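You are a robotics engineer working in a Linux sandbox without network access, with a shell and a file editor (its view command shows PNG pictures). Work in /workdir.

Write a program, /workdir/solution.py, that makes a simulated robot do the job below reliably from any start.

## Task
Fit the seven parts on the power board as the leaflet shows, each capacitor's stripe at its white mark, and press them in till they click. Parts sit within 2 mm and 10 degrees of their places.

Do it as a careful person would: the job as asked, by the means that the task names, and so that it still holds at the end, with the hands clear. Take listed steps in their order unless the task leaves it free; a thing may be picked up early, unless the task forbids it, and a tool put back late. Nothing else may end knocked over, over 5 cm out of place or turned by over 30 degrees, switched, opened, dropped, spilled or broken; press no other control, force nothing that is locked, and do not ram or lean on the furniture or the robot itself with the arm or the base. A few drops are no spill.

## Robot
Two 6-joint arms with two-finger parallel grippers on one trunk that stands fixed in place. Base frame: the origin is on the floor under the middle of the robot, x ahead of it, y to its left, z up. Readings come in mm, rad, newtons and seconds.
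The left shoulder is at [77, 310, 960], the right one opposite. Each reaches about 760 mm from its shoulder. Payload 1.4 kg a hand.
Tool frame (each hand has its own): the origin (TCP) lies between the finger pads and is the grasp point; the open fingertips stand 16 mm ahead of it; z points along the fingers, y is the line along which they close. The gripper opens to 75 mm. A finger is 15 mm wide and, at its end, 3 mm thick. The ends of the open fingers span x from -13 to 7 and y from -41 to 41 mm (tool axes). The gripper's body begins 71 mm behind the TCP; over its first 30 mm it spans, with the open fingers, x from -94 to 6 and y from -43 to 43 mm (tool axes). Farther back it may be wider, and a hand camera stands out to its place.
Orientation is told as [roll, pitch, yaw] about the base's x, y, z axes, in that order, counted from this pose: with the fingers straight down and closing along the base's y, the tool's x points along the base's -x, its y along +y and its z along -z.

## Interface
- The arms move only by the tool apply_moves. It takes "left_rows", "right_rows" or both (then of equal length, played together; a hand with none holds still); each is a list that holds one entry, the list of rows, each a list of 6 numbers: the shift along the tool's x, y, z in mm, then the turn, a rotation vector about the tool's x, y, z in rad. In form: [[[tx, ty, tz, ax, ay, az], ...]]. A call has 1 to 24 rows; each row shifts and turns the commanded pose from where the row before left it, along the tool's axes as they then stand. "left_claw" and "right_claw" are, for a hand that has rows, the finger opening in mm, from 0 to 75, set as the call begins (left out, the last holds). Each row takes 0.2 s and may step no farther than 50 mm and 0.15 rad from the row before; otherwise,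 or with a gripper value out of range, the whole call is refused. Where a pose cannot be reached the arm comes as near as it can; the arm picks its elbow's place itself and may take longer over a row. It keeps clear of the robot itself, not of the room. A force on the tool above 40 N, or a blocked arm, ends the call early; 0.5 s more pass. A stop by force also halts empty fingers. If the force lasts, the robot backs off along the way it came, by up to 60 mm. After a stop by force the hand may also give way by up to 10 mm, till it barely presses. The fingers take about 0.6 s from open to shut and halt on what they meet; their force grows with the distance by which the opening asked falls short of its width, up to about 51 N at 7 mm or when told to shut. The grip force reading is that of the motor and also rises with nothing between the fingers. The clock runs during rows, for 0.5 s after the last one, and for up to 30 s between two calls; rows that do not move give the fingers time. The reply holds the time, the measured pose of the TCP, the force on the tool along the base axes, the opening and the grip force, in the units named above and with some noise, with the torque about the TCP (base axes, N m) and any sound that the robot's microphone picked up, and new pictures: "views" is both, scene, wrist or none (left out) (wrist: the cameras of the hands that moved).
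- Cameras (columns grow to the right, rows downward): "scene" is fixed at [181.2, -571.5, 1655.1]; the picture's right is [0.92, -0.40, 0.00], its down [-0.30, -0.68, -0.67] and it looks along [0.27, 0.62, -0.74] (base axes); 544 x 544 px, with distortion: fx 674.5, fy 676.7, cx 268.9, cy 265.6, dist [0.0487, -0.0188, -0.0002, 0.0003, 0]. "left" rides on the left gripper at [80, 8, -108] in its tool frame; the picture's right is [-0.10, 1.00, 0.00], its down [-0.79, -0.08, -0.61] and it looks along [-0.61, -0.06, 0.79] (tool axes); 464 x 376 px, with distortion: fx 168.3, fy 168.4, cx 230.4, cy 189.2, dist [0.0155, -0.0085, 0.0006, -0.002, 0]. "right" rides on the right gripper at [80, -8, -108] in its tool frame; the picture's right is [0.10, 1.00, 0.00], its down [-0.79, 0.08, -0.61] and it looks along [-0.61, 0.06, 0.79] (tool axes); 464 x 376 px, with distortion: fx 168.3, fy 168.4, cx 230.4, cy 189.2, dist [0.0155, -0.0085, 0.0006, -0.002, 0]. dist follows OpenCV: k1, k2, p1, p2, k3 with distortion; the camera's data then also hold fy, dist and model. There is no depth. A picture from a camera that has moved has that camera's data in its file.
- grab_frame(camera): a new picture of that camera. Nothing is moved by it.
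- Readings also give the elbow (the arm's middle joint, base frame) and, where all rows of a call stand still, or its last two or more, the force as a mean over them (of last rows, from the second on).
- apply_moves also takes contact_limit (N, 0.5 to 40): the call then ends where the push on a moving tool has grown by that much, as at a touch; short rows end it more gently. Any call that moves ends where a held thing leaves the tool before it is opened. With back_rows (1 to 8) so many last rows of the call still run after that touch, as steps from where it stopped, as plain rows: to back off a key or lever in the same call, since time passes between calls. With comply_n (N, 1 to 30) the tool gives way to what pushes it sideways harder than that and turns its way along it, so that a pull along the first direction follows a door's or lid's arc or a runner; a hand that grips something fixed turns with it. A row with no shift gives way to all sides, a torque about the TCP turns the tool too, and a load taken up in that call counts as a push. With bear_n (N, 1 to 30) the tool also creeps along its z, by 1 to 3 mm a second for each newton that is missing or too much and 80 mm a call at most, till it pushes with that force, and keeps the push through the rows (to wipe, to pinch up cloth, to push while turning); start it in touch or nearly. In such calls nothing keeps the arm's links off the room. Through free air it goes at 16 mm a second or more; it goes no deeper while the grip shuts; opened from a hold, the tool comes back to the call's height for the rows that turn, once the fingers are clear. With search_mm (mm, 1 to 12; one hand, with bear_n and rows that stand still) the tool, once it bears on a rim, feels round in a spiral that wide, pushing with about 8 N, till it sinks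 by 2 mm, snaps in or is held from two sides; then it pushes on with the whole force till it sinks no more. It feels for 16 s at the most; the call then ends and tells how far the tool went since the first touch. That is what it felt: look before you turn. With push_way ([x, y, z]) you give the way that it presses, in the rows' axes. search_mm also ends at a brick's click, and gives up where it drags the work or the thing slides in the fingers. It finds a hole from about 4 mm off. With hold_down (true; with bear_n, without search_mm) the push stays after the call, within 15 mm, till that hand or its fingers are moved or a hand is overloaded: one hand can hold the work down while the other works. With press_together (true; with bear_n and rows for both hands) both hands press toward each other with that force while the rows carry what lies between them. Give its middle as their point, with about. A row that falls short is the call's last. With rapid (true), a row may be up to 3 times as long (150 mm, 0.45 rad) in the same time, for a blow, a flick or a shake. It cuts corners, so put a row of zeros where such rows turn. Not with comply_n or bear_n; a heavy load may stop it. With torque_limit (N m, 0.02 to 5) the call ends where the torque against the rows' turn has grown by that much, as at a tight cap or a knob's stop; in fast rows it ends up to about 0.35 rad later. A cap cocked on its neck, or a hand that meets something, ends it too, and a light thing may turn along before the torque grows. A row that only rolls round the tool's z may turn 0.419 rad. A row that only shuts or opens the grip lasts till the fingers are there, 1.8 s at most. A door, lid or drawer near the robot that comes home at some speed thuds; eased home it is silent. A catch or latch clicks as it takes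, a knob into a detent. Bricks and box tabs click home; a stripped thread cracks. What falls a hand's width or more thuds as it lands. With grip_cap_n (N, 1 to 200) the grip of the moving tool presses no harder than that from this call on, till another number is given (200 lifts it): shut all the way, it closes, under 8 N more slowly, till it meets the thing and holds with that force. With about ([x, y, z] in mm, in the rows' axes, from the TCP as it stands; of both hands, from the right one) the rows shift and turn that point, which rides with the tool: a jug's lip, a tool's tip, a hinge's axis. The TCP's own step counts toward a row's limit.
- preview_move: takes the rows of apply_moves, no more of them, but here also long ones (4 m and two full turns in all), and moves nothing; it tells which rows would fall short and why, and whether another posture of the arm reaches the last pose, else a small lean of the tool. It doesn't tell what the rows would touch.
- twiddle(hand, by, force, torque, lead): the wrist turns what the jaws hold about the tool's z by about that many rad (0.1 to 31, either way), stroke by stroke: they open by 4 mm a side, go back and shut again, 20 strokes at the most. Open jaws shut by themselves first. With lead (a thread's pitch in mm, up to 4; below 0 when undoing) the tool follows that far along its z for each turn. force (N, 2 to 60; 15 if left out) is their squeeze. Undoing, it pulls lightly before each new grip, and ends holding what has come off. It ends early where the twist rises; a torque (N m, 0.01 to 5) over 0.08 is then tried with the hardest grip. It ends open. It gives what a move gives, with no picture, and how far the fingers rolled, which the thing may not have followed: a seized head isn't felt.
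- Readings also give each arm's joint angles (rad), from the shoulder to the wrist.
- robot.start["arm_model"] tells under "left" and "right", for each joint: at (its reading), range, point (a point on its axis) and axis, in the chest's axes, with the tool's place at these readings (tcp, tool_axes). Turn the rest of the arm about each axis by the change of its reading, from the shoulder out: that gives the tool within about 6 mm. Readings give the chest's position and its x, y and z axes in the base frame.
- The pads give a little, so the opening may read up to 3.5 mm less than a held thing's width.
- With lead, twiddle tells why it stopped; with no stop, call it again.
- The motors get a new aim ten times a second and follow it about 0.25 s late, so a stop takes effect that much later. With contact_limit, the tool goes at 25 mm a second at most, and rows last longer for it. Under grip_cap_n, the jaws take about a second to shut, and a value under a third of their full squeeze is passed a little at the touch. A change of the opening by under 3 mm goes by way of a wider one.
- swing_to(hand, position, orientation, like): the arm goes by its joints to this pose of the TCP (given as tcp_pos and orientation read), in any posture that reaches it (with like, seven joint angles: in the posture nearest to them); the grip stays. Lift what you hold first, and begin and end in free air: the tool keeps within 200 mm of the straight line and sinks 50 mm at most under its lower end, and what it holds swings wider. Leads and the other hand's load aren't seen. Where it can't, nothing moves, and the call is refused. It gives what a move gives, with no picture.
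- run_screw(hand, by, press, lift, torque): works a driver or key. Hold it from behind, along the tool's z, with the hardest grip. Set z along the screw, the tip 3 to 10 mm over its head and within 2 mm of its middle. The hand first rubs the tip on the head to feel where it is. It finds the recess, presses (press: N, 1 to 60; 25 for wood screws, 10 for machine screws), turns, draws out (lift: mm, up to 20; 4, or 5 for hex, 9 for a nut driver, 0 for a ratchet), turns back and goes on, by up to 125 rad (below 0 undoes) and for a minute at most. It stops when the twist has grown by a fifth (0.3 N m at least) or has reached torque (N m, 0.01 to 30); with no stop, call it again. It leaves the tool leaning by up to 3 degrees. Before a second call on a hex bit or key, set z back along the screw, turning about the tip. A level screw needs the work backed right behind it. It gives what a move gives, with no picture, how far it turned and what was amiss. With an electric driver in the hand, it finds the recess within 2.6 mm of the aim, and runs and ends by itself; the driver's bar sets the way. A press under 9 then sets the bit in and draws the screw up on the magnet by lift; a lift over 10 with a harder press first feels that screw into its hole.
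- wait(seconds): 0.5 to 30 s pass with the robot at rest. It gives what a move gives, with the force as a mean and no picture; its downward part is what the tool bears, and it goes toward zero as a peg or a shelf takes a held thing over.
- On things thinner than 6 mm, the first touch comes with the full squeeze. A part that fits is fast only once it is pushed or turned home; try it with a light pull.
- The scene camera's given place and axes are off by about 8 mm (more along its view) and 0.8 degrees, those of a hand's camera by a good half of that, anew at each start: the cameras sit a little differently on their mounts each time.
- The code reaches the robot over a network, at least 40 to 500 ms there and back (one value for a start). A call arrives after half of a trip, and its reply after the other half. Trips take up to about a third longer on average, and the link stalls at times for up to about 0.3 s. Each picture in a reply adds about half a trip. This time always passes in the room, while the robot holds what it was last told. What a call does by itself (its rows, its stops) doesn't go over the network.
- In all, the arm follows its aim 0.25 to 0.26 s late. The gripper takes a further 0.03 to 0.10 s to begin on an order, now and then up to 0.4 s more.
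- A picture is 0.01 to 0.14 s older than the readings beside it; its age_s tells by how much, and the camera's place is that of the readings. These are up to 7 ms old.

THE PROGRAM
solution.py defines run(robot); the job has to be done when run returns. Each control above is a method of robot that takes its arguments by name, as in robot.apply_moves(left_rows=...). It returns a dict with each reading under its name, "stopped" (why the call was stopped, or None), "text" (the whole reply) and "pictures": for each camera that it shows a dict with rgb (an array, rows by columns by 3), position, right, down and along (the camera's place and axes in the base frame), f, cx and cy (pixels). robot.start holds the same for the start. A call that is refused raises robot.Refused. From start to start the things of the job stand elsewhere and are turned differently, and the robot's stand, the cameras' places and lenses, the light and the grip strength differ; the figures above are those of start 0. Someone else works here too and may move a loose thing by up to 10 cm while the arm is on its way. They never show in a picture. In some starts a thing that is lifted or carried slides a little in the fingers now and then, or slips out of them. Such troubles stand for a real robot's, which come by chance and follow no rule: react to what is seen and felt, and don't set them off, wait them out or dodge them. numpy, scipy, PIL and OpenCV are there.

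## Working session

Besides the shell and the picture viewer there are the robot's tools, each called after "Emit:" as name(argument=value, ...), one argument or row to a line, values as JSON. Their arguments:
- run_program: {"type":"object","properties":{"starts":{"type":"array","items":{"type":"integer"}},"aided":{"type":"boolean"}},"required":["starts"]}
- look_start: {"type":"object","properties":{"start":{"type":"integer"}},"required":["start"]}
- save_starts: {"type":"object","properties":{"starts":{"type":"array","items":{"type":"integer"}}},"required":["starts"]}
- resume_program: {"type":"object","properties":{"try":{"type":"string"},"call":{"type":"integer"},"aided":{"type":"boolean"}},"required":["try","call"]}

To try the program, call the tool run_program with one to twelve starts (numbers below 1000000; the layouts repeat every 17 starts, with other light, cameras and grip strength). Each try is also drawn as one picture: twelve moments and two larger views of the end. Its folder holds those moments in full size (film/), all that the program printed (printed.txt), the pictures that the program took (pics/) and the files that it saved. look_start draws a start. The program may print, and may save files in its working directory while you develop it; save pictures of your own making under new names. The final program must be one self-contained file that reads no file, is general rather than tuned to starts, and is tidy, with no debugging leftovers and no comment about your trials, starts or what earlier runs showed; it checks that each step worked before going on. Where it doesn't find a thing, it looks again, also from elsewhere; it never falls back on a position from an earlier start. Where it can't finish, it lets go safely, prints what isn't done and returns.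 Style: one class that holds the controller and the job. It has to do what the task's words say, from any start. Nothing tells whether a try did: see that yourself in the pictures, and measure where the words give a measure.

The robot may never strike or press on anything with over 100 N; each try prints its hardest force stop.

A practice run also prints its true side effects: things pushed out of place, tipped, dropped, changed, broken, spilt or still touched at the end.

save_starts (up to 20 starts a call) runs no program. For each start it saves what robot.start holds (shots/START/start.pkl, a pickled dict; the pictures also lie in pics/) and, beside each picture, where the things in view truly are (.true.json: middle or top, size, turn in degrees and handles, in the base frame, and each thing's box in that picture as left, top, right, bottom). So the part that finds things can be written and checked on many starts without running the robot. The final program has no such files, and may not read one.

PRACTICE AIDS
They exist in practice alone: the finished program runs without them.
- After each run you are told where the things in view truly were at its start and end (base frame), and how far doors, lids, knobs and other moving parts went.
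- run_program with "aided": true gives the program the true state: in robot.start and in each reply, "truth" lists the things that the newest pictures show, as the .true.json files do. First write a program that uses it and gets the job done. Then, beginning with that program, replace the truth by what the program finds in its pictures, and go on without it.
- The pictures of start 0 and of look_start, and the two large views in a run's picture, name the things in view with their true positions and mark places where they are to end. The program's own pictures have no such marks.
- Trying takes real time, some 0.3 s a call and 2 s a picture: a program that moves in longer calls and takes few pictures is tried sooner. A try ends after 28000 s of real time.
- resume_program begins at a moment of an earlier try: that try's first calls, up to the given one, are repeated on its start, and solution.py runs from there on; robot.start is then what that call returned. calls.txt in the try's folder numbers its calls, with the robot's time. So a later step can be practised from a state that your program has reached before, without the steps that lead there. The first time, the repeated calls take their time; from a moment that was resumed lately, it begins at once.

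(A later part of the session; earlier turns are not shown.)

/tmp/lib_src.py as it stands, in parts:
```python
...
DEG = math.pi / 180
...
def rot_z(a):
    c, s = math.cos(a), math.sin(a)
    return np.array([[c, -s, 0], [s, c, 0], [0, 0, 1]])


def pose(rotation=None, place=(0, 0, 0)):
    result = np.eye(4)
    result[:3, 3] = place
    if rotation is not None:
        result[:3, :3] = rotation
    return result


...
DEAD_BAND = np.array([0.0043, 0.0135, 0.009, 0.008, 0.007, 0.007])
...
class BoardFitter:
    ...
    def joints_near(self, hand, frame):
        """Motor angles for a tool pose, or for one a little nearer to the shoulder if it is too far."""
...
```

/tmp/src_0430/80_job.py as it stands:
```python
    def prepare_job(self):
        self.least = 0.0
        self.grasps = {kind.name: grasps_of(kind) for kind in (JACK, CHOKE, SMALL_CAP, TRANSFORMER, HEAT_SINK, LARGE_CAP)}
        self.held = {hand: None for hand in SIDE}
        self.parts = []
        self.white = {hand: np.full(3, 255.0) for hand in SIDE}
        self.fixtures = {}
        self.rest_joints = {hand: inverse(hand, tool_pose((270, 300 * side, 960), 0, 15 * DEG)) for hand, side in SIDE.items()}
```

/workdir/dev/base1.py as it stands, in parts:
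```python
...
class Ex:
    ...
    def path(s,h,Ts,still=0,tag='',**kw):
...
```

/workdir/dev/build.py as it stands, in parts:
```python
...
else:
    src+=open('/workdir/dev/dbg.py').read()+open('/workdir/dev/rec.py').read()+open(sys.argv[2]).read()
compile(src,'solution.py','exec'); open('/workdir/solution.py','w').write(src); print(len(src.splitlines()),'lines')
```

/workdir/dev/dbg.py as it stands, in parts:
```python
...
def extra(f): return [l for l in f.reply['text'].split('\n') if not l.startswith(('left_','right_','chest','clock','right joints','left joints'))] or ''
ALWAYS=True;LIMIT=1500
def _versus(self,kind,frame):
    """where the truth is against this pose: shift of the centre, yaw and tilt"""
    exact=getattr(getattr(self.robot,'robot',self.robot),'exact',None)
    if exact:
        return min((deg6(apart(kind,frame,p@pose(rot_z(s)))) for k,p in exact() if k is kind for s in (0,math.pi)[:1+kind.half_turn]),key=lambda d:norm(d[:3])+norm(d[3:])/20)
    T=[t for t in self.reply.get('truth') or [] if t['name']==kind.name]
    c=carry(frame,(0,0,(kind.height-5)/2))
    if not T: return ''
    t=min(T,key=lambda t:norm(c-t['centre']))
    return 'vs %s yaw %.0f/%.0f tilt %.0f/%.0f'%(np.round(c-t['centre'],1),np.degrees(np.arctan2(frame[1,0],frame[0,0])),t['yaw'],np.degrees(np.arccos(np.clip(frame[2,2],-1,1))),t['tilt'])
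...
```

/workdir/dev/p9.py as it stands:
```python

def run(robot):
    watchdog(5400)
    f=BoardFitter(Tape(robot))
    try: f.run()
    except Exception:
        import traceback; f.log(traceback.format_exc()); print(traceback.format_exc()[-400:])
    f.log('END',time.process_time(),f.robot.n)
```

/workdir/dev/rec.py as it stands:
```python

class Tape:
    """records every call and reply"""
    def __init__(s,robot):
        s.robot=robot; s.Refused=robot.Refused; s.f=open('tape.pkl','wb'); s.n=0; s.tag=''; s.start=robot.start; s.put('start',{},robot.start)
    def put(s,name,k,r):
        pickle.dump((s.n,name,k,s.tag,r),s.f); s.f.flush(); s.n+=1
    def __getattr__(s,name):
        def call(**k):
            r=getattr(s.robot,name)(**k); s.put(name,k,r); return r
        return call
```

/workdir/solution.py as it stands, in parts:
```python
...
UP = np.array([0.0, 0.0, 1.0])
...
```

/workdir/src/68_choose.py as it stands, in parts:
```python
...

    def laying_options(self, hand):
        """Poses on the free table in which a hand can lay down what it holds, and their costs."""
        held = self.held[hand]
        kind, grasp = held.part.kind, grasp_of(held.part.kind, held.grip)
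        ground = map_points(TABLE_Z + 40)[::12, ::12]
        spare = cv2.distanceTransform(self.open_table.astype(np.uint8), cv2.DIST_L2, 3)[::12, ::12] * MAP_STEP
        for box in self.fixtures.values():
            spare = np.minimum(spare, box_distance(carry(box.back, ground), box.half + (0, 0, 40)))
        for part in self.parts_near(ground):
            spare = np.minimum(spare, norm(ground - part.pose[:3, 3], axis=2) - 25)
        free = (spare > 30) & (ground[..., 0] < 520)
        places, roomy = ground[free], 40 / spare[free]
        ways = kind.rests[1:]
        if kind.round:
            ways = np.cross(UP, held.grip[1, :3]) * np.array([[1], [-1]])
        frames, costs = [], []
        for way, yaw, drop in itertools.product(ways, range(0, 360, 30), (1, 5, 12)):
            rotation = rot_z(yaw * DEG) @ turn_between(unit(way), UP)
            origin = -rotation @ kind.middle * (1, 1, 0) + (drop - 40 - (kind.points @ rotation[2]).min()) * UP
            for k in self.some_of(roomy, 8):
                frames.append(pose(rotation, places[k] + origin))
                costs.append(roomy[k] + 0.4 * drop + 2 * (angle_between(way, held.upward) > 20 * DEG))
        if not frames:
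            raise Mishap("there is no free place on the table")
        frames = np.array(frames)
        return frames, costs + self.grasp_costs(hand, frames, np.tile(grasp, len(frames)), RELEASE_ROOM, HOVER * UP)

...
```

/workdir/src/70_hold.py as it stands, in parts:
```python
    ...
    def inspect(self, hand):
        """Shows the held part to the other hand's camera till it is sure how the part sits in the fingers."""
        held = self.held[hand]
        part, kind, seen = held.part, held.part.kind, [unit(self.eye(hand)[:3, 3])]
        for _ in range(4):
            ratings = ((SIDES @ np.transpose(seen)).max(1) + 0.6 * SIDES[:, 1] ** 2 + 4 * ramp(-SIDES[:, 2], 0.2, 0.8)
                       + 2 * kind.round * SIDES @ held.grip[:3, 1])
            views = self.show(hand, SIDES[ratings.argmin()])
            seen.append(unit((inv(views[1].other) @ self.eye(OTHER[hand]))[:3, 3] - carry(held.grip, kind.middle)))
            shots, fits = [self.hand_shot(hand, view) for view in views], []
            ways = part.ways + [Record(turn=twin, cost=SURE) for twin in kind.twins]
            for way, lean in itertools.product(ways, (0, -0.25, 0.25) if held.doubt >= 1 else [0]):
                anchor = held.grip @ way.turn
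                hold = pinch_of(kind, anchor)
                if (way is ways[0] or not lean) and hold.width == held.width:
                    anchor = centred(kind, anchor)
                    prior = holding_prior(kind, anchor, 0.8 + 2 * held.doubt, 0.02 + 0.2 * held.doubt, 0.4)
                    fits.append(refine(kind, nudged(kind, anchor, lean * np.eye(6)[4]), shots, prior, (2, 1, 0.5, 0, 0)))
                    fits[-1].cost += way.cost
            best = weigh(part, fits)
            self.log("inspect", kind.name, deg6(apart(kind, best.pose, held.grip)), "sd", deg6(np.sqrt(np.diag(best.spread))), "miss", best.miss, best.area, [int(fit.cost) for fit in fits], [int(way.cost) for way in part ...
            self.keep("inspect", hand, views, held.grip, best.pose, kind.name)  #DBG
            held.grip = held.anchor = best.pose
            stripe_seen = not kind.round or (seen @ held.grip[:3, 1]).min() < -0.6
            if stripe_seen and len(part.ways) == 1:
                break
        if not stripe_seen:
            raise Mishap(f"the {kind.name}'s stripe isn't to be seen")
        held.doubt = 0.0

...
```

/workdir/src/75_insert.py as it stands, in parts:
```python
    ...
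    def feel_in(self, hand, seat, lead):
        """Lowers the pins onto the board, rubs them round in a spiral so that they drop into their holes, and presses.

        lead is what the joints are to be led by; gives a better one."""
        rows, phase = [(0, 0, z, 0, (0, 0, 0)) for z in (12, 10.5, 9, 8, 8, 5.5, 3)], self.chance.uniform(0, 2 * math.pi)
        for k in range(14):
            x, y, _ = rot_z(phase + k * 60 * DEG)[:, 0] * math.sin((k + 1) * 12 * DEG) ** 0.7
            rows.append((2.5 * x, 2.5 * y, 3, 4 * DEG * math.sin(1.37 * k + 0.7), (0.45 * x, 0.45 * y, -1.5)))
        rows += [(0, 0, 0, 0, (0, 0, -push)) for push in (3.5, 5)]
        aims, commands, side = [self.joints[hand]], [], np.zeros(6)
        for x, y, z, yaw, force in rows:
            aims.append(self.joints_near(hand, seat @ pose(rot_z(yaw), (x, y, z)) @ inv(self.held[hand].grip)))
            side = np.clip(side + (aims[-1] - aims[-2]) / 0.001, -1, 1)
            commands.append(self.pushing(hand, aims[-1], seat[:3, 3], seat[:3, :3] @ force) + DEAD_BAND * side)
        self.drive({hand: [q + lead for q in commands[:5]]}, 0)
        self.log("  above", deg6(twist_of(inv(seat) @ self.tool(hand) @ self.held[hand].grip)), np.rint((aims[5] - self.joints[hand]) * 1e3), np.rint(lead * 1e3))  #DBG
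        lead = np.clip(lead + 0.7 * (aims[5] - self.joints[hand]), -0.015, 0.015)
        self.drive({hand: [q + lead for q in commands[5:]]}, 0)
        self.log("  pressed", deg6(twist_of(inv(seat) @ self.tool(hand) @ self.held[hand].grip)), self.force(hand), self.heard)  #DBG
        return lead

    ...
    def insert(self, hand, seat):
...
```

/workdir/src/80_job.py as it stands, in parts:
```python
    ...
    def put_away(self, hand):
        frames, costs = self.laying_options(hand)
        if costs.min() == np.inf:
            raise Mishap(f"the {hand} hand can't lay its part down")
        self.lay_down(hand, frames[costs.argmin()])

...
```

View /tmp/a.png

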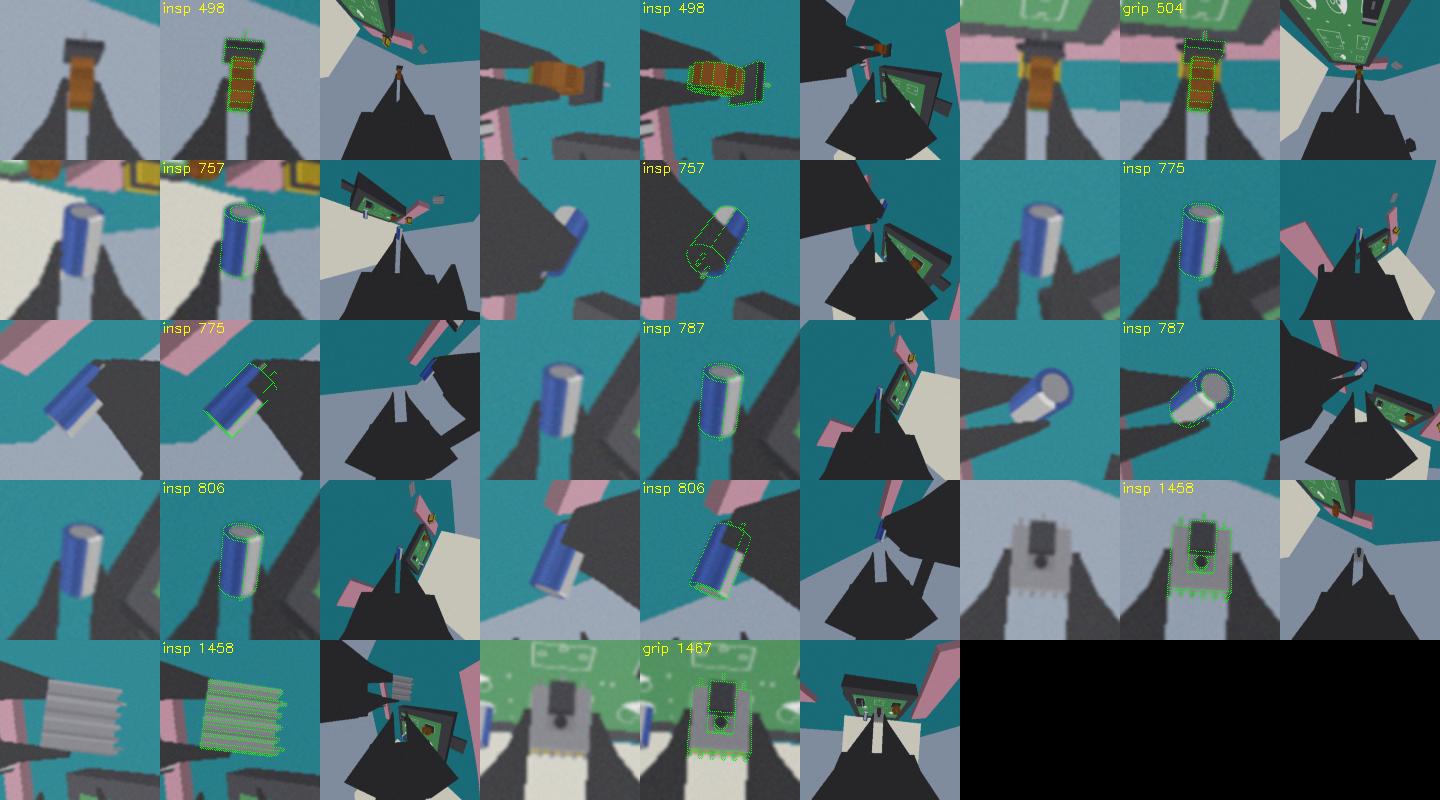

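```bash
cd /workdir && cat > dev/ed.py <<'E'
def sub(f,a,b):
    f='/workdir/src/'+f;s=open(f).read();assert s.count(a)==1,(f,a,s.count(a));open(f,'w').write(s.replace(a,b))
E
python3 - <<'E'
import sys;sys.path.insert(0,'dev')
from ed import sub
sub('70_hold.py','''            stripe_seen = not kind.round or (seen @ held.grip[:3, 1]).min() < -0.6
''','''            stripe_seen = not kind.round or best.pose[:3, 2] @ best.spread[3:, 3:] @ best.pose[:3, 2] < (3 * DEG) ** 2
''')
sub('75_insert.py','''        aims, commands, side = [self.joints[hand]], [], np.zeros(6)
''','''        play = self.unknowns[hand][12:18]
        aims, commands, side = [self.joints[hand] + play * self.slack[hand]], [], np.zeros(6)
''')
sub('75_insert.py','''            aims.append(self.joints_near(hand, seat @ pose(rot_z(yaw), (x, y, z)) @ inv(self.held[hand].grip)))
''','''            tool = seat @ pose(rot_z(yaw), (x, y, z)) @ inv(self.held[hand].grip)
            aims.append(self.joints_near(hand, tool) + play * self.slack[hand])
''')
sub('75_insert.py','''seat[:3, :3] @ force) + DEAD_BAND * side)''','''seat[:3, :3] @ force) + (DEAD_BAND - play) * side)''')
sub('75_insert.py','''np.rint((aims[5] - self.joints[hand]) * 1e3)''','''np.rint((aims[5] - self.joints[hand] - play * self.slack[hand]) * 1e3)''')
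sub('75_insert.py','''(aims[5] - self.joints[hand]), -0.015''','''(aims[5] - self.joints[hand] - play * self.slack[hand]), -0.015''')
E
sed -i "s/f.log('END',time.process_time(),f.robot.n)/import resource; f.log('END',time.process_time(),f.robot.n,resource.getrusage(0).ru_maxrss\/\/1024,'MB')/" dev/p9.py
sed -i 's/LIMIT=1500/LIMIT=1050/' dev/dbg.py
python3 dev/build.py dev dev/p9.py; (OMP_NUM_THREADS=1 timeout 560 python3 dev/sim.py 1 > /tmp/oa.txt 2>&1 & OMP_NUM_THREADS=1 timeout 560 python3 dev/sim.py 10 > /tmp/ob.txt 2>&1; wait); cat /tmp/oa.txt /tmp/ob.txt | cut -c1-500; for s in 1 10; do echo == $s; grep -E "PICK|PLAN|!!|Error|END" /tmp/f/start$s/out.txt | cut -c1-150; done; free -m; df -h /workdir | tail -1; du -sh runs
```

```text
2522 lines
All seven parts have clicked in.
1 249 calls 98 pics clock 861 cpu 155 snapped 7 [(447, 'DROP', 'small capacitor', 0, [217.0, 9.0, 766.0])]
All seven parts have clicked in.
10 201 calls 81 pics clock 666 cpu 110 snapped 7 []
== 1
152 PICK barrel jack right 3.10 seat 13.00 76.55 [-0.01  0.02 -1.  ]
211 PLAN barrel jack right 1.66 seat 69.99159383682135
236 PICK ring choke left 8.20 pass 21.40 21.64 [ 0.14  0.07 -0.99]
272 PLAN ring choke left 6.01 ('pass', np.float64(10.0), np.float64(57.566591688967605), array([1.63])) 23.109344275813886
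318 PLAN ring choke right 1.62 seat 52.1541286591921
336 PICK small capacitor right 2.98 seat 13.00 49.76 [-0.   -0.01 -1.  ]
366 PLAN small capacitor right 1.62 seat 50.552643906721315
385 PICK small capacitor right 13.89 lay 13.00 44.64 [ 0.    0.02 -1.  ]
427 PLAN small capacitor right 11.50 lay 45.5151781534217
591 PICK small capacitor left 9.98 pass 13.00 22.24 [-0. -0. -1.]
633 PLAN small capacitor left 6.86 ('pass', np.float64(13.0), np.float64(25.144), array([2.29])) 22.804567706496783
682 PLAN small capacitor right 2.39 seat 25.68399491399874
701 PICK transformer left 2.15 seat 30.00 146.45 [ 0.24  0.05 -0.97]
733 PLAN transformer left 1.28 seat 144.73215215544252
754 PICK heat sink left 3.09 seat 24.00 82.44 [ 0.26  0.07 -0.96]
782 PLAN heat sink left 1.92 seat 74.67816662443397
804 PICK large capacitor right 2.44 seat 22.00 76.28 [ 0.1  -0.24 -0.97]
838 PLAN large capacitor right 1.29 seat 78.894932091738
861 END 196.53 249 314 MB
== 10
179 PICK barrel jack right 3.42 seat 13.00 54.38 [-0.02 -0.01 -1.  ]
239 PLAN barrel jack right 1.93 seat 49.273075434055926
257 PICK ring choke left 1.71 seat 10.00 120.56 [ 0.02  0.01 -1.  ]
286 PLAN ring choke left 0.88 seat 125.45472206634712
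304 PICK small capacitor right 3.51 seat 13.00 47.27 [-0.03  0.25 -0.97]
340 PLAN small capacitor right 1.95 seat 47.597591724100496
360 PICK small capacitor right 3.27 seat 13.00 50.07 [ 0.23  0.1  -0.97]
390 PLAN small capacitor right 1.73 seat 50.5920859139513
408 PICK transformer left 1.80 seat 30.00 139.96 [ 0.23  0.14 -0.96]
442 PLAN transformer left 0.96 seat 140.1253818166229
462 PICK heat sink left 8.69 pass 24.00 48.55 [-0.03 -0.27 -0.96]
498 PLAN heat sink left 6.64 ('pass', np.float64(24.0), np.float64(33.637417085979564), array([1.41])) 58.04028612708153
560 PLAN heat sink right 2.57 seat 28.755065216829585
580 PICK large capacitor right 8.19 pass 22.00 27.82 [ 0.5   0.07 -0.87]
609 PLAN large capacitor right 6.03 ('pass', np.float64(22.0), np.float64(24.816152422706637), array([1.34])) 37.46232661670484
643 PLAN large capacitor left 2.60 seat 24.71960114095718
666 END 155.38 201 293 MB
               total        used        free      shared  buff/cache   available
Mem:            3987         364        3140          13         709        3622
Swap:              0           0           0
/dev/vda        252G   11G   72G  13% /
2.1G	runs
```

```bash
cd /workdir && python3 - <<'E'
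import sys;sys.path.insert(0,'dev')
from ed import sub
sub('68_choose.py','''    def laying_options(self, hand):
        """Poses on the free table in which a hand can lay down what it holds, and their costs."""
''','''    def laying_options(self, hand, on_pins=False):
        """Poses on the free table in which a hand can lay down what it holds, and their costs."""
''')
sub('68_choose.py','''        ways = kind.rests[1:]
        if kind.round:
            ways = np.cross(UP, held.grip[1, :3]) * np.array([[1], [-1]])
        frames, costs = [], []
        for way, yaw, drop in itertools.product(ways, range(0, 360, 30), (1, 5, 12)):
''','''        ways = np.cross(UP, held.grip[1, :3]) * np.array([[1], [-1]]) if kind.round else kind.rests[1:]
        frames, costs = [], []
        for way, yaw, drop in itertools.product([*ways] + [UP] * on_pins, range(0, 360, 30), (1, 5, 12)):
''')
sub('80_job.py','self.laying_options(hand)','self.laying_options(hand, on_pins=True)')
s=open('dev/rec.py').read()
s=s.replace("            r=getattr(s.robot,name)(**k);","            _trim(0); r=getattr(s.robot,name)(**k);").replace("class Tape:","import ctypes; _trim=ctypes.CDLL('libc.so.6').malloc_trim\nclass Tape:")
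open('dev/rec.py','w').write(s)
E
sed -i 's/watchdog(5400)/watchdog(4200)/' dev/p9.py; sed -i 's/LIMIT=1050/LIMIT=900/' dev/dbg.py
python3 dev/build.py dev dev/p9.py;  OMP_NUM_THREADS=1 timeout 500 python3 dev/sim.py 8 | cut -c1-400; tail -1 /tmp/f/start8/out.txt; grep -n "THREADS" solution.py
```

```text
2520 lines
All seven parts have clicked in.
8 199 calls 78 pics clock 646 cpu 107 snapped 7 [(438, 'HIT', 'right small capacitor', np.float64(-1.1))]
646 END 141.38 199 302 MB
```

Emit:
run_program(
  starts=[1717,1718,1720,1722,1723,1725,1726,1727,1728,1729,1732,1733],
  aided=true,
)

```text
start 1717: the program ran to its end; ended at 1001 s after 228 calls; force stops 0; side effects: none; picture: runs/015_start1717/film.png
truly, at the start (base frame, mm): barrel jack middle [505.0, -135.0, 779.0], turned -86.0 degrees; ring choke middle [361.0, 237.0, 782.0], turned 45.0 degrees; small capacitor middle [361.0, -101.0, 773.0], turned -94.0 degrees; small capacitor middle [402.0, -142.0, 785.0], turned 4.0 degrees; transformer middle [446.0, 256.0, 786.0], turned -70.0 degrees; heat sink middle [528.0, 220.0, 768.0], turned -111.0 degrees; large capacitor middle [452.0, -138.0, 790.0], turned -176.0 degrees; left parts block middle [446.0, 256.0, 768.0], turned -70.0 degrees; right parts block middle [432.0, -140.0, 768.0], turned -86.0 degrees
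truly, at the end (base frame, mm): barrel jack middle [505.0, -135.0, 779.0], turned -86.0 degrees; ring choke middle [361.0, 237.0, 782.0], turned 45.0 degrees; small capacitor middle [361.0, -101.0, 773.0], turned -94.0 degrees; small capacitor middle [402.0, -142.0, 785.0], turned 4.0 degrees; transformer middle [446.0, 256.0, 786.0], turned -70.0 degrees; heat sink middle [528.0, 220.0, 768.0], turned -111.0 degrees; large capacitor middle [452.0, -138.0, 790.0], turned -176.0 degrees; left parts block middle [446.0, 256.0, 768.0], turned -70.0 degrees; right parts block middle [432.0, -140.0, 768.0], turned -86.0 degrees
Setback: no such method.
Setback: no such method.
Setback: no such method.
Setback: no such method.
Setback: no such method.
Setback: no such method.
Setback: no such method.
Setback: no such method.
Setback: no such method.
Setback: no such method.
Setback: no such method.
Setback: no such method.
Setback: no such method.
Setback: no such method.
Setback: no such method.
Setback: no such method.
Setback: no such method.
Setback: no such method.
Setback: no such method.
Setback: no such method.
Setback: no such method.
Setback: no such method.
Setback: no such method.
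Setback: no such method.
Setback: no such method.
Setback: no such method.
Setback: no such method.
Setback: no such method.
Setback: no such method.
Not fitted: barrel jack, ring choke, small capacitor, small capacitor, transformer, heat sink, large capacitor.

start 1718: the program ran to its end; ended at 930 s after 216 calls; force stops 1, the hardest at 40 N; side effects: none; picture: runs/015_start1718/film.png
truly, at the start (base frame, mm): barrel jack middle [504.0, -186.0, 779.0], turned -68.0 degrees; ring choke middle [425.0, 163.0, 782.0], turned -66.0 degrees; small capacitor middle [366.0, -240.0, 785.0], turned -68.0 degrees; small capacitor middle [391.0, -148.0, 767.0], turned -1.0 degrees; transformer middle [459.0, 156.0, 786.0], turned -78.0 degrees; heat sink middle [517.0, 168.0, 788.0], turned -78.0 degrees; large capacitor middle [454.0, -205.0, 790.0], turned -158.0 degrees; right parts block middle [436.0, -213.0, 768.0], turned -68.0 degrees; left parts block middle [459.0, 156.0, 768.0], turned -78.0 degrees; clear blister tray middle [630.0, 650.0, 830.0], turned 90.0 degrees; power board leaflet middle [685.0, -85.0, 893.0], turned -92.0 degrees; clear blister tray middle [630.0, 650.0, 810.0], turned 90.0 degrees
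truly, at the end (base frame, mm): barrel jack middle [504.0, -186.0, 779.0], turned -68.0 degrees; ring choke middle [425.0, 163.0, 782.0], turned -66.0 degrees; small capacitor middle [366.0, -240.0, 785.0], turned -68.0 degrees; small capacitor middle [391.0, -148.0, 767.0], turned -1.0 degrees; transformer middle [459.0, 156.0, 786.0], turned -78.0 degrees; heat sink middle [517.0, 168.0, 788.0], turned -78.0 degrees; large capacitor middle [454.0, -205.0, 790.0], turned -158.0 degrees; right parts block middle [436.0, -213.0, 768.0], turned -68.0 degrees; left parts block middle [459.0, 156.0, 768.0], turned -78.0 degrees
Setback: no such method.
Setback: no such method.
Setback: the right arm has no clear way.
Setback: no such method.
Setback: no such method.
Setback: no such method.
Setback: no such method.
Setback: no such method.
Setback: no such method.
Setback: no such method.
Setback: no such method.
Setback: no such method.
Setback: no such method.
Setback: no such method.
Setback: no such method.
Setback: no such method.
Setback: no such method.
Setback: no such method.
Setback: no such method.
Setback: no such method.
Setback: no such method.
Setback: no such method.
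Setback: no such method.
Setback: no such method.
Setback: no such method.
Setback: no such method.
Setback: no such method.
Setback: no such method.
Setback: no such method.
Not fitted: barrel jack, ring choke, small capacitor, small capacitor, transformer, heat sink, large capacitor.

start 1720: the program ran to its end; ended at 965 s after 212 calls; force stops 5, the hardest at 46 N; side effects: none; picture: runs/015_start1720/film.png
truly, at the start (base frame, mm): barrel jack middle [548.0, -123.0, 779.0], turned -70.0 degrees; ring choke middle [289.0, 302.0, 766.0], turned 76.0 degrees; small capacitor middle [409.0, -174.0, 785.0], turned -70.0 degrees; small capacitor middle [451.0, -158.0, 785.0], turned 20.0 degrees; transformer middle [377.0, 259.0, 786.0], turned -79.0 degrees; heat sink middle [436.0, 271.0, 788.0], turned -79.0 degrees; large capacitor middle [498.0, -141.0, 790.0], turned -160.0 degrees; left parts block middle [377.0, 259.0, 768.0], turned -79.0 degrees; right parts block middle [479.0, -148.0, 768.0], turned -70.0 degrees; power board leaflet middle [660.0, 178.0, 893.0], turned -73.0 degrees
truly, at the end (base frame, mm): barrel jack middle [548.0, -123.0, 779.0], turned -70.0 degrees; ring choke middle [289.0, 302.0, 766.0], turned 76.0 degrees; small capacitor middle [409.0, -174.0, 785.0], turned -70.0 degrees; small capacitor middle [451.0, -158.0, 785.0], turned 20.0 degrees; transformer middle [377.0, 259.0, 786.0], turned -79.0 degrees; heat sink middle [436.0, 271.0, 788.0], turned -79.0 degrees; large capacitor middle [498.0, -141.0, 790.0], turned -160.0 degrees; left parts block middle [377.0, 259.0, 768.0], turned -79.0 degrees; right parts block middle [479.0, -148.0, 768.0], turned -70.0 degrees; power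 board leaflet middle [660.0, 178.0, 893.0], turned -73.0 degrees
Setback: no such method.
Setback: the right arm has no clear way.
Setback: the right arm has no clear way.
Setback: the right arm has no clear way.
Setback: the right arm has no clear way.
Setback: the right arm has no clear way.
Setback: the right arm has no clear way.
Setback: the right arm has no clear way.
Setback: no such method.
Setback: the right arm has no clear way.
Not fitted: barrel jack, ring choke, small capacitor, small capacitor, transformer, heat sink, large capacitor.

start 1722: the program ran to its end; ended at 968 s after 192 calls; force stops 3, the hardest at 40 N; side effects: none; picture: runs/015_start1722/film.png
truly, at the start (base frame, mm): barrel jack middle [475.0, -124.0, 783.0], turned 107.0 degrees; ring choke middle [517.0, 281.0, 782.0], turned -50.0 degrees; small capacitor middle [332.0, -116.0, 783.0], turned 80.0 degrees; small capacitor middle [368.0, -147.0, 783.0], turned 39.0 degrees; transformer middle [448.0, 240.0, 786.0], turned -69.0 degrees; heat sink middle [310.0, 208.0, 768.0], turned 85.0 degrees; large capacitor middle [423.0, -136.0, 790.0], turned -177.0 degrees; left parts block middle [448.0, 240.0, 768.0], turned -69.0 degrees; right parts block middle [404.0, -137.0, 768.0], turned -87.0 degrees
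truly, at the end (base frame, mm): barrel jack middle [475.0, -124.0, 783.0], turned 107.0 degrees; ring choke middle [517.0, 281.0, 782.0], turned -50.0 degrees; small capacitor middle [332.0, -116.0, 783.0], turned 80.0 degrees; small capacitor middle [368.0, -147.0, 783.0], turned 39.0 degrees; transformer middle [448.0, 240.0, 786.0], turned -69.0 degrees; heat sink middle [310.0, 208.0, 768.0], turned 85.0 degrees; large capacitor middle [423.0, -136.0, 790.0], turned -177.0 degrees; left parts block middle [448.0, 240.0, 768.0], turned -69.0 degrees; right parts block middle [404.0, -137.0, 768.0], turned -87.0 degrees
Setback: no such method.
Setback: the right arm has no clear way.
Setback: the right arm has no clear way.
Setback: the right arm has no clear way.
Setback: no such method.
Setback: the right arm has no clear way.
Setback: no such method.
Setback: the left arm has no clear way.
Setback: no such method.
Not fitted: barrel jack, ring choke, small capacitor, small capacitor, transformer, heat sink, large capacitor.

start 1723: the program ran to its end; ended at 967 s after 191 calls; force stops 3, the hardest at 40 N; side effects: none; picture: runs/015_start1723/film.png
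truly, at the start (base frame, mm): barrel jack middle [525.0, -209.0, 779.0], turned -95.0 degrees; ring choke middle [387.0, 306.0, 786.0], turned -107.0 degrees; small capacitor middle [320.0, -187.0, 766.0], turned -81.0 degrees; small capacitor middle [422.0, -199.0, 785.0], turned -5.0 degrees; transformer middle [440.0, 290.0, 786.0], turned -107.0 degrees; heat sink middle [563.0, 241.0, 768.0], turned -13.0 degrees; large capacitor middle [494.0, -151.0, 778.0], turned -91.0 degrees; left parts block middle [440.0, 290.0, 768.0], turned -107.0 degrees; power board leaflet middle [696.0, 62.0, 893.0], turned -91.0 degrees; right parts block middle [452.0, -202.0, 768.0], turned -95.0 degrees
truly, at the end (base frame, mm): barrel jack middle [525.0, -209.0, 779.0], turned -95.0 degrees; ring choke middle [387.0, 306.0, 786.0], turned -107.0 degrees; small capacitor middle [320.0, -187.0, 766.0], turned -81.0 degrees; small capacitor middle [422.0, -199.0, 785.0], turned -5.0 degrees; transformer middle [440.0, 290.0, 786.0], turned -107.0 degrees; heat sink middle [563.0, 241.0, 768.0], turned -13.0 degrees; large capacitor middle [494.0, -151.0, 778.0], turned -91.0 degrees; left parts block middle [440.0, 290.0, 768.0], turned -107.0 degrees; right parts block middle [452.0, -202.0, 768.0], turned -95.0 degrees
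Setback: no such method.
Setback: no such method.
Setback: no such method.
Setback: the right arm has no clear way.
Setback: the right arm has no clear way.
Setback: the right arm has no clear way.
Setback: no such method.
Not fitted: barrel jack, ring choke, small capacitor, small capacitor, transformer, heat sink, large capacitor.

start 1725: the program ran to its end; ended at 910 s after 200 calls; force stops 0; side effects: none; picture: runs/015_start1725/film.png
truly, at the start (base frame, mm): barrel jack middle [465.0, -184.0, 779.0], turned -67.0 degrees; ring choke middle [386.0, 153.0, 786.0], turned -90.0 degrees; small capacitor middle [341.0, -245.0, 782.0], turned 113.0 degrees; small capacitor middle [370.0, -223.0, 785.0], turned 23.0 degrees; transformer middle [441.0, 153.0, 786.0], turned -90.0 degrees; heat sink middle [501.0, 143.0, 783.0], turned -117.0 degrees; large capacitor middle [416.0, -204.0, 790.0], turned -157.0 degrees; right parts block middle [398.0, -211.0, 768.0], turned -67.0 degrees; left parts block middle [441.0, 153.0, 768.0], turned -90.0 degrees; power board leaflet middle [668.0, 2.0, 893.0], turned -94.0 degrees
truly, at the end (base frame, mm): barrel jack middle [465.0, -184.0, 779.0], turned -67.0 degrees; ring choke middle [386.0, 153.0, 786.0], turned -90.0 degrees; small capacitor middle [341.0, -245.0, 782.0], turned 113.0 degrees; small capacitor middle [370.0, -223.0, 785.0], turned 23.0 degrees; transformer middle [441.0, 153.0, 786.0], turned -90.0 degrees; heat sink middle [501.0, 143.0, 783.0], turned -117.0 degrees; large capacitor middle [416.0, -204.0, 790.0], turned -157.0 degrees; right parts block middle [398.0, -211.0, 768.0], turned -67.0 degrees; left parts block middle [441.0, 153.0, 768.0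], turned -90.0 degrees
Setback: no such method.
Setback: no such method.
Setback: no such method.
Setback: no such method.
Setback: no such method.
Setback: no such method.
Setback: no such method.
Setback: no such method.
Setback: no such method.
Setback: no such method.
Setback: no such method.
Setback: no such method.
Setback: no such method.
Setback: no such method.
Setback: no such method.
Setback: no such method.
Setback: no such method.
Setback: no such method.
Setback: no such method.
Setback: no such method.
Setback: no such method.
Setback: no such method.
Setback: no such method.
Setback: no such method.
Setback: no such method.
Setback: no such method.
Setback: no such method.
Not fitted: barrel jack, ring choke, small capacitor, small capacitor, transformer, heat sink, large capacitor.

start 1726: the program ran to its end; ended at 970 s after 180 calls; force stops 0; side effects: none; picture: runs/015_start1726/film.png
truly, at the start (base frame, mm): barrel jack middle [496.0, -263.0, 783.0], turned -138.0 degrees; ring choke middle [458.0, 200.0, 786.0], turned -75.0 degrees; small capacitor middle [360.0, -177.0, 785.0], turned -116.0 degrees; small capacitor middle [401.0, -197.0, 785.0], turned -26.0 degrees; transformer middle [511.0, 214.0, 786.0], turned -75.0 degrees; heat sink middle [569.0, 230.0, 788.0], turned -75.0 degrees; large capacitor middle [446.0, -219.0, 790.0], turned 154.0 degrees; right parts block middle [428.0, -210.0, 768.0], turned -116.0 degrees; left parts block middle [511.0, 214.0, 768.0], turned -75.0 degrees
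truly, at the end (base frame, mm): barrel jack middle [496.0, -263.0, 783.0], turned -138.0 degrees; ring choke middle [458.0, 200.0, 786.0], turned -75.0 degrees; small capacitor middle [360.0, -177.0, 785.0], turned -116.0 degrees; small capacitor middle [401.0, -197.0, 785.0], turned -26.0 degrees; transformer middle [511.0, 214.0, 786.0], turned -75.0 degrees; heat sink middle [569.0, 230.0, 788.0], turned -75.0 degrees; large capacitor middle [446.0, -219.0, 790.0], turned 154.0 degrees; right parts block middle [428.0, -210.0, 768.0], turned -116.0 degrees; left parts block middle [511.0, 214.0, 768.0], turned -75.0 degrees
Setback: no such method.
Setback: no such method.
Setback: no such method.
Setback: no such method.
Setback: no such method.
Setback: no such method.
Setback: no such method.
Not fitted: barrel jack, ring choke, small capacitor, small capacitor, transformer, heat sink, large capacitor.

start 1727: the program ran to its end; ended at 942 s after 203 calls; force stops 4, the hardest at 54 N; side effects: none; picture: runs/015_start1727/film.png
truly, at the start (base frame, mm): barrel jack middle [451.0, -186.0, 779.0], turned -65.0 degrees; ring choke middle [347.0, 213.0, 786.0], turned -60.0 degrees; small capacitor middle [317.0, -248.0, 785.0], turned -65.0 degrees; small capacitor middle [358.0, -229.0, 785.0], turned 25.0 degrees; transformer middle [394.0, 240.0, 786.0], turned -61.0 degrees; heat sink middle [421.0, 254.0, 783.0], turned -177.0 degrees; large capacitor middle [454.0, -258.0, 771.0], turned 97.0 degrees; right parts block middle [385.0, -216.0, 768.0], turned -65.0 degrees; left parts block middle [394.0, 241.0, 768.0], turned -60.0 degrees; power board leaflet middle [667.0, 23.0, 893.0], turned -90.0 degrees
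truly, at the end (base frame, mm): barrel jack middle [451.0, -186.0, 779.0], turned -65.0 degrees; ring choke middle [347.0, 213.0, 786.0], turned -60.0 degrees; small capacitor middle [317.0, -248.0, 785.0], turned -65.0 degrees; small capacitor middle [358.0, -229.0, 785.0], turned 25.0 degrees; transformer middle [394.0, 240.0, 786.0], turned -61.0 degrees; heat sink middle [421.0, 254.0, 783.0], turned -177.0 degrees; large capacitor middle [454.0, -258.0, 771.0], turned 97.0 degrees; left parts block middle [394.0, 241.0, 768.0], turned -60.0 degrees; right parts block middle [385.0, -216.0, 768.0], turned -65.0 degrees
Setback: no such method.
Setback: no such method.
Setback: no such method.
Setback: no such method.
Setback: no such method.
Setback: no such method.
Setback: no such method.
Setback: no such method.
Setback: no such method.
Setback: no such method.
Setback: no such method.
Setback: no such method.
Setback: no such method.
Setback: no such method.
Setback: no such method.
Setback: no such method.
Setback: no such method.
Setback: no such method.
Setback: no such method.
Setback: no such method.
Setback: the right arm has no clear way.
Setback: the right arm has no clear way.
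Setback: the right arm has no clear way.
Setback: no such method.
Setback: the right arm has no clear way.
Not fitted: barrel jack, ring choke, small capacitor, small capacitor, transformer, heat sink, large capacitor.

start 1728: the program ran to its end; ended at 962 s after 218 calls; force stops 2, the hardest at 40 N; side effects: none; picture: runs/015_start1728/film.png
truly, at the start (base frame, mm): barrel jack middle [642.0, -187.0, 783.0], turned 24.0 degrees; ring choke middle [354.0, 227.0, 782.0], turned -171.0 degrees; small capacitor middle [496.0, -172.0, 785.0], turned -94.0 degrees; small capacitor middle [541.0, -175.0, 785.0], turned -4.0 degrees; transformer middle [427.0, 262.0, 786.0], turned -63.0 degrees; heat sink middle [480.0, 289.0, 788.0], turned -63.0 degrees; large capacitor middle [590.0, -179.0, 790.0], turned 176.0 degrees; left parts block middle [427.0, 262.0, 768.0], turned -63.0 degrees; power board leaflet middle [687.0, 107.0, 893.0], turned -78.0 degrees; right parts block middle [571.0, -178.0, 768.0], turned -94.0 degrees
truly, at the end (base frame, mm): barrel jack middle [642.0, -187.0, 783.0], turned 24.0 degrees; ring choke middle [354.0, 227.0, 782.0], turned -171.0 degrees; small capacitor middle [496.0, -172.0, 785.0], turned -94.0 degrees; small capacitor middle [541.0, -175.0, 785.0], turned -4.0 degrees; transformer middle [427.0, 262.0, 786.0], turned -63.0 degrees; heat sink middle [480.0, 289.0, 788.0], turned -63.0 degrees; large capacitor middle [590.0, -179.0, 790.0], turned 176.0 degrees; left parts block middle [427.0, 262.0, 768.0], turned -63.0 degrees; right parts block middle [571.0, -178.0, 768.0], turned -94.0 degrees
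Setback: no such method.
Setback: the right arm has no clear way.
Setback: no such method.
Setback: no such method.
Setback: the right arm has no clear way.
Setback: no such method.
Setback: no such method.
Setback: no such method.
Setback: no such method.
Setback: no such method.
Setback: no such method.
Setback: no such method.
Setback: no such method.
Setback: no such method.
Setback: no such method.
Setback: no such method.
Setback: no such method.
Setback: no such method.
Setback: no such method.
Setback: no such method.
Setback: no such method.
Setback: no such method.
Setback: no such method.
Setback: no such method.
Setback: no such method.
Setback: no such method.
Setback: no such method.
Setback: no such method.
Setback: no such method.
Not fitted: barrel jack, ring choke, small capacitor, small capacitor, transformer, heat sink, large capacitor.

start 1729: the program ran to its end; ended at 54 s after 13 calls; force stops 0; side effects: none; picture: runs/015_start1729/film.png
truly, at the start (base frame, mm): barrel jack middle [423.0, -266.0, 779.0], turned -62.0 degrees; ring choke middle [270.0, 83.0, 782.0], turned -11.0 degrees; small capacitor middle [278.0, -335.0, 782.0], turned -9.0 degrees; small capacitor middle [317.0, -314.0, 783.0], turned -73.0 degrees; transformer middle [322.0, 92.0, 786.0], turned -82.0 degrees; heat sink middle [387.0, 94.0, 783.0], turned 75.0 degrees; large capacitor middle [370.0, -294.0, 787.0], turned -45.0 degrees; right parts block middle [359.0, -300.0, 768.0], turned -62.0 degrees; left parts block middle [322.0, 92.0, 768.0], turned -82.0 degrees; power board leaflet middle [600.0, 42.0, 893.0], turned -103.0 degrees
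truly, at the end (base frame, mm): barrel jack middle [423.0, -266.0, 779.0], turned -62.0 degrees; ring choke middle [270.0, 83.0, 782.0], turned -11.0 degrees; small capacitor middle [278.0, -335.0, 782.0], turned -9.0 degrees; small capacitor middle [317.0, -314.0, 783.0], turned -73.0 degrees; transformer middle [322.0, 92.0, 786.0], turned -82.0 degrees; heat sink middle [387.0, 94.0, 783.0], turned 75.0 degrees; large capacitor middle [370.0, -294.0, 787.0], turned -45.0 degrees; right parts block middle [359.0, -300.0, 768.0], turned -62.0 degrees; left parts block middle [322.0, 92.0, 768.0], turned -82.0 degrees; power board leaflet middle [600.0, 42.0, 893.0], turned -103.0 degrees
Setback: the left arm has no clear way.
Setback: the left arm has no clear way.
Not fitted: barrel jack, ring choke, small capacitor, small capacitor, transformer, heat sink, large capacitor.

start 1732: the program ran to its end; ended at 938 s after 193 calls; force stops 0; side effects: none; picture: runs/015_start1732/film.png
truly, at the start (base frame, mm): barrel jack middle [614.0, -239.0, 768.0], turned -159.0 degrees; ring choke middle [375.0, 261.0, 786.0], turned -58.0 degrees; small capacitor middle [460.0, -243.0, 785.0], turned -69.0 degrees; small capacitor middle [523.0, -225.0, 782.0], turned -154.0 degrees; transformer middle [421.0, 291.0, 786.0], turned -58.0 degrees; heat sink middle [486.0, 361.0, 783.0], turned 9.0 degrees; large capacitor middle [548.0, -209.0, 790.0], turned -159.0 degrees; left parts block middle [421.0, 291.0, 768.0], turned -58.0 degrees; right parts block middle [530.0, -216.0, 768.0], turned -69.0 degrees
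truly, at the end (base frame, mm): barrel jack middle [614.0, -239.0, 768.0], turned -159.0 degrees; ring choke middle [375.0, 261.0, 786.0], turned -58.0 degrees; small capacitor middle [460.0, -243.0, 785.0], turned -69.0 degrees; small capacitor middle [523.0, -225.0, 782.0], turned -154.0 degrees; transformer middle [421.0, 291.0, 786.0], turned -58.0 degrees; heat sink middle [486.0, 361.0, 783.0], turned 9.0 degrees; large capacitor middle [548.0, -209.0, 790.0], turned -159.0 degrees; left parts block middle [421.0, 291.0, 768.0], turned -58.0 degrees; right parts block middle [530.0, -216.0, 768.0], turned -69.0 degrees
Setback: no such method.
Setback: no such method.
Setback: no such method.
Setback: no such method.
Setback: no such method.
Setback: no such method.
Setback: no such method.
Not fitted: barrel jack, ring choke, small capacitor, small capacitor, transformer, heat sink, large capacitor.

start 1733: the program ran to its end; ended at 907 s after 226 calls; force stops 0; side effects: none; picture: runs/015_start1733/film.png
truly, at the start (base frame, mm): barrel jack middle [494.0, -244.0, 779.0], turned -76.0 degrees; ring choke middle [507.0, 200.0, 786.0], turned -84.0 degrees; small capacitor middle [351.0, -279.0, 785.0], turned -76.0 degrees; small capacitor middle [394.0, -268.0, 785.0], turned 14.0 degrees; transformer middle [562.0, 205.0, 786.0], turned -84.0 degrees; heat sink middle [621.0, 211.0, 788.0], turned -84.0 degrees; large capacitor middle [443.0, -256.0, 790.0], turned -166.0 degrees; right parts block middle [423.0, -261.0, 768.0], turned -76.0 degrees; left parts block middle [562.0, 205.0, 768.0], turned -84.0 degrees
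truly, at the end (base frame, mm): barrel jack middle [494.0, -244.0, 779.0], turned -76.0 degrees; ring choke middle [507.0, 200.0, 786.0], turned -84.0 degrees; small capacitor middle [351.0, -279.0, 785.0], turned -76.0 degrees; small capacitor middle [394.0, -268.0, 785.0], turned 14.0 degrees; transformer middle [562.0, 205.0, 786.0], turned -84.0 degrees; heat sink middle [621.0, 211.0, 788.0], turned -84.0 degrees; large capacitor middle [443.0, -256.0, 790.0], turned -166.0 degrees; right parts block middle [423.0, -261.0, 768.0], turned -76.0 degrees; left parts block middle [562.0, 205.0, 768.0], turned -84.0 degrees
Setback: no such method.
Setback: no such method.
Setback: no such method.
Setback: no such method.
Setback: no such method.
Setback: no such method.
Setback: no such method.
Setback: no such method.
Setback: no such method.
Setback: no such method.
Setback: no such method.
Setback: no such method.
Setback: no such method.
Setback: no such method.
Setback: no such method.
Setback: no such method.
Setback: no such method.
Setback: no such method.
Setback: no such method.
Setback: no such method.
Setback: no such method.
Setback: no such method.
Setback: no such method.
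Setback: no such method.
Setback: no such method.
Setback: no such method.
Setback: no such method.
Setback: no such method.
Setback: no such method.
Setback: no such method.
Setback: no such method.
Setback: no such method.
Setback: no such method.
Setback: no such method.
Setback: no such method.
Setback: no such method.
Setback: no such method.
Setback: no such method.
Setback: no such method.
Setback: no such method.
Setback: no such method.
Setback: no such method.
Setback: no such method.
Setback: no such method.
Setback: no such method.
Setback: no such method.
Setback: no such method.
Setback: no such method.
Setback: no such method.
Setback: no such method.
Not fitted: barrel jack, ring choke, small capacitor, small capacitor, transformer, heat sink, large capacitor.
```

```bash
cd /workdir && python3 - <<'E'
s=open('dev/dbg.py').read()
s=s.replace("exact=getattr(getattr(self.robot,'robot',self.robot),'exact',None)","r=vars(self.robot).get('robot') if isinstance(self.robot,(Record,)) or type(self.robot).__name__=='Tape' else None; exact=r.exact if type(r).__name__=='Fake' else None")
open('dev/dbg.py','w').write(s)
E
for d in runs/015*; do echo "== $d $(tail -1 $d/out.txt)"; grep -E "!! drive|no clear" $d/out.txt | cut -c1-330 | head -5; done
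```

```text
== runs/015_start1717 1001 END 289.18 200 280 MB
== runs/015_start1718 930 END 285.72 189 322 MB
326 !! drive ['stops so far: 1, the hardest at 40 N', 'stopped in row 11 (right hand): the force on the tool passed its limit at 40 N (the readings are from after the stop); the commanded pose is now the measured one']
326 !!! the right arm has no clear way
== runs/015_start1720 965 END 208.09 211 226 MB
293 !! drive ['stops so far: 1, the hardest at 46 N', 'stopped in row 4 (right hand): the force on the tool passed its limit at 46 N (the readings are from after the stop); the commanded pose is now the measured one']
293 !!! the right arm has no clear way
340 !! drive ['right hand out of reach, approached as far as the arm can: row 2 (row 2: joint 6 at its end (1 is at the shoulder); short by 21.0 mm and 0.0 rad)', 'stops so far: 1, the hardest at 46 N']
341 !!! the right arm has no clear way
437 !! drive ['stops so far: 2, the hardest at 46 N', 'stopped in row 3 (right hand): the force on the tool passed its limit at 40 N (the readings are from after the stop); the commanded pose is now the measured one']
== runs/015_start1722 968 END 229.20 189 268 MB
290 !! drive ['stops so far: 1, the hardest at 40 N', 'stopped in row 8 (right hand): the force on the tool passed its limit at 40 N (the readings are from after the stop); the commanded pose is now the measured one']
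290 !!! the right arm has no clear way
368 !! drive ['right hand out of reach, approached as far as the arm can: row 10 (row 10: joint 4 at its end (1 is at the shoulder); short by 10.0 mm and 0.105 rad)', 'stops so far: 1, the hardest at 40 N']
370 !!! the right arm has no clear way
472 !! drive ['stops so far: 2, the hardest at 40 N', 'stopped in row 8 (right hand): the force on the tool passed its limit at 40 N (the readings are from after the stop); the commanded pose is now the measured one']
== runs/015_start1723 966 END 262.42 188 261 MB
558 !! drive ['stops so far: 1, the hardest at 40 N', 'stopped in row 20 (right hand): the force on the tool passed its limit at 40 N (the readings are from after the stop); the commanded pose is now the measured one']
558 !!! the right arm has no clear way
681 !! drive ['stops so far: 2, the hardest at 40 N', 'stopped in row 24 (right hand): the force on the tool passed its limit at 40 N (the readings are from after the stop); the commanded pose is now the measured one']
681 !!! the right arm has no clear way
801 !! drive ['stops so far: 3, the hardest at 40 N', 'stopped in row 5 (right hand): the force on the tool passed its limit at 40 N (the readings are from after the stop); the commanded pose is now the measured one']
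== runs/015_start1725 910 END 272.11 174 337 MB
== runs/015_start1726 970 END 264.09 174 275 MB
== runs/015_start1727 942 END 267.30 183 244 MB
664 !! drive ['stops so far: 1, the hardest at 40 N', 'stopped in row 20 (right hand): the force on the tool passed its limit at 40 N (the readings are from after the stop); the commanded pose is now the measured one']
664 !!! the right arm has no clear way
724 !! drive ['stops so far: 2, the hardest at 40 N', 'stopped in row 22 (right hand): the force on the tool passed its limit at 40 N (the readings are from after the stop); the commanded pose is now the measured one']
724 !!! the right arm has no clear way
790 !! drive ['stops so far: 3, the hardest at 54 N', 'stopped in row 4 (right hand): the force on the tool passed its limit at 54 N (the readings are from after the stop); the commanded pose is now the measured one']
== runs/015_start1728 962 END 239.49 192 283 MB
293 !! drive ['stops so far: 1, the hardest at 40 N', 'stopped in row 6 (right hand): the force on the tool passed its limit at 40 N (the readings are from after the stop); the commanded pose is now the measured one']
293 !!! the right arm has no clear way
581 !! drive ['stops so far: 2, the hardest at 40 N', 'stopped in row 17 (right hand): the force on the tool passed its limit at 40 N (the readings are from after the stop); the commanded pose is now the measured one']
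581 !!! the right arm has no clear way
== runs/015_start1729 54 END 13.99 14 149 MB
34 !! drive ['left hand out of reach, approached as far as the arm can: row 22 (row 22: the arm would meet the other arm; short by 9.0 mm and 0.017 rad)']
35 !!! the left arm has no clear way
53 !! drive ['left hand out of reach, approached as far as the arm can: row 23 (row 23: the arm would meet the other arm; short by 6.0 mm and 0.087 rad)']
54 !!! the left arm has no clear way
== runs/015_start1732 938 END 292.33 187 283 MB
== runs/015_start1733 907 END 251.00 177 279 MB
```

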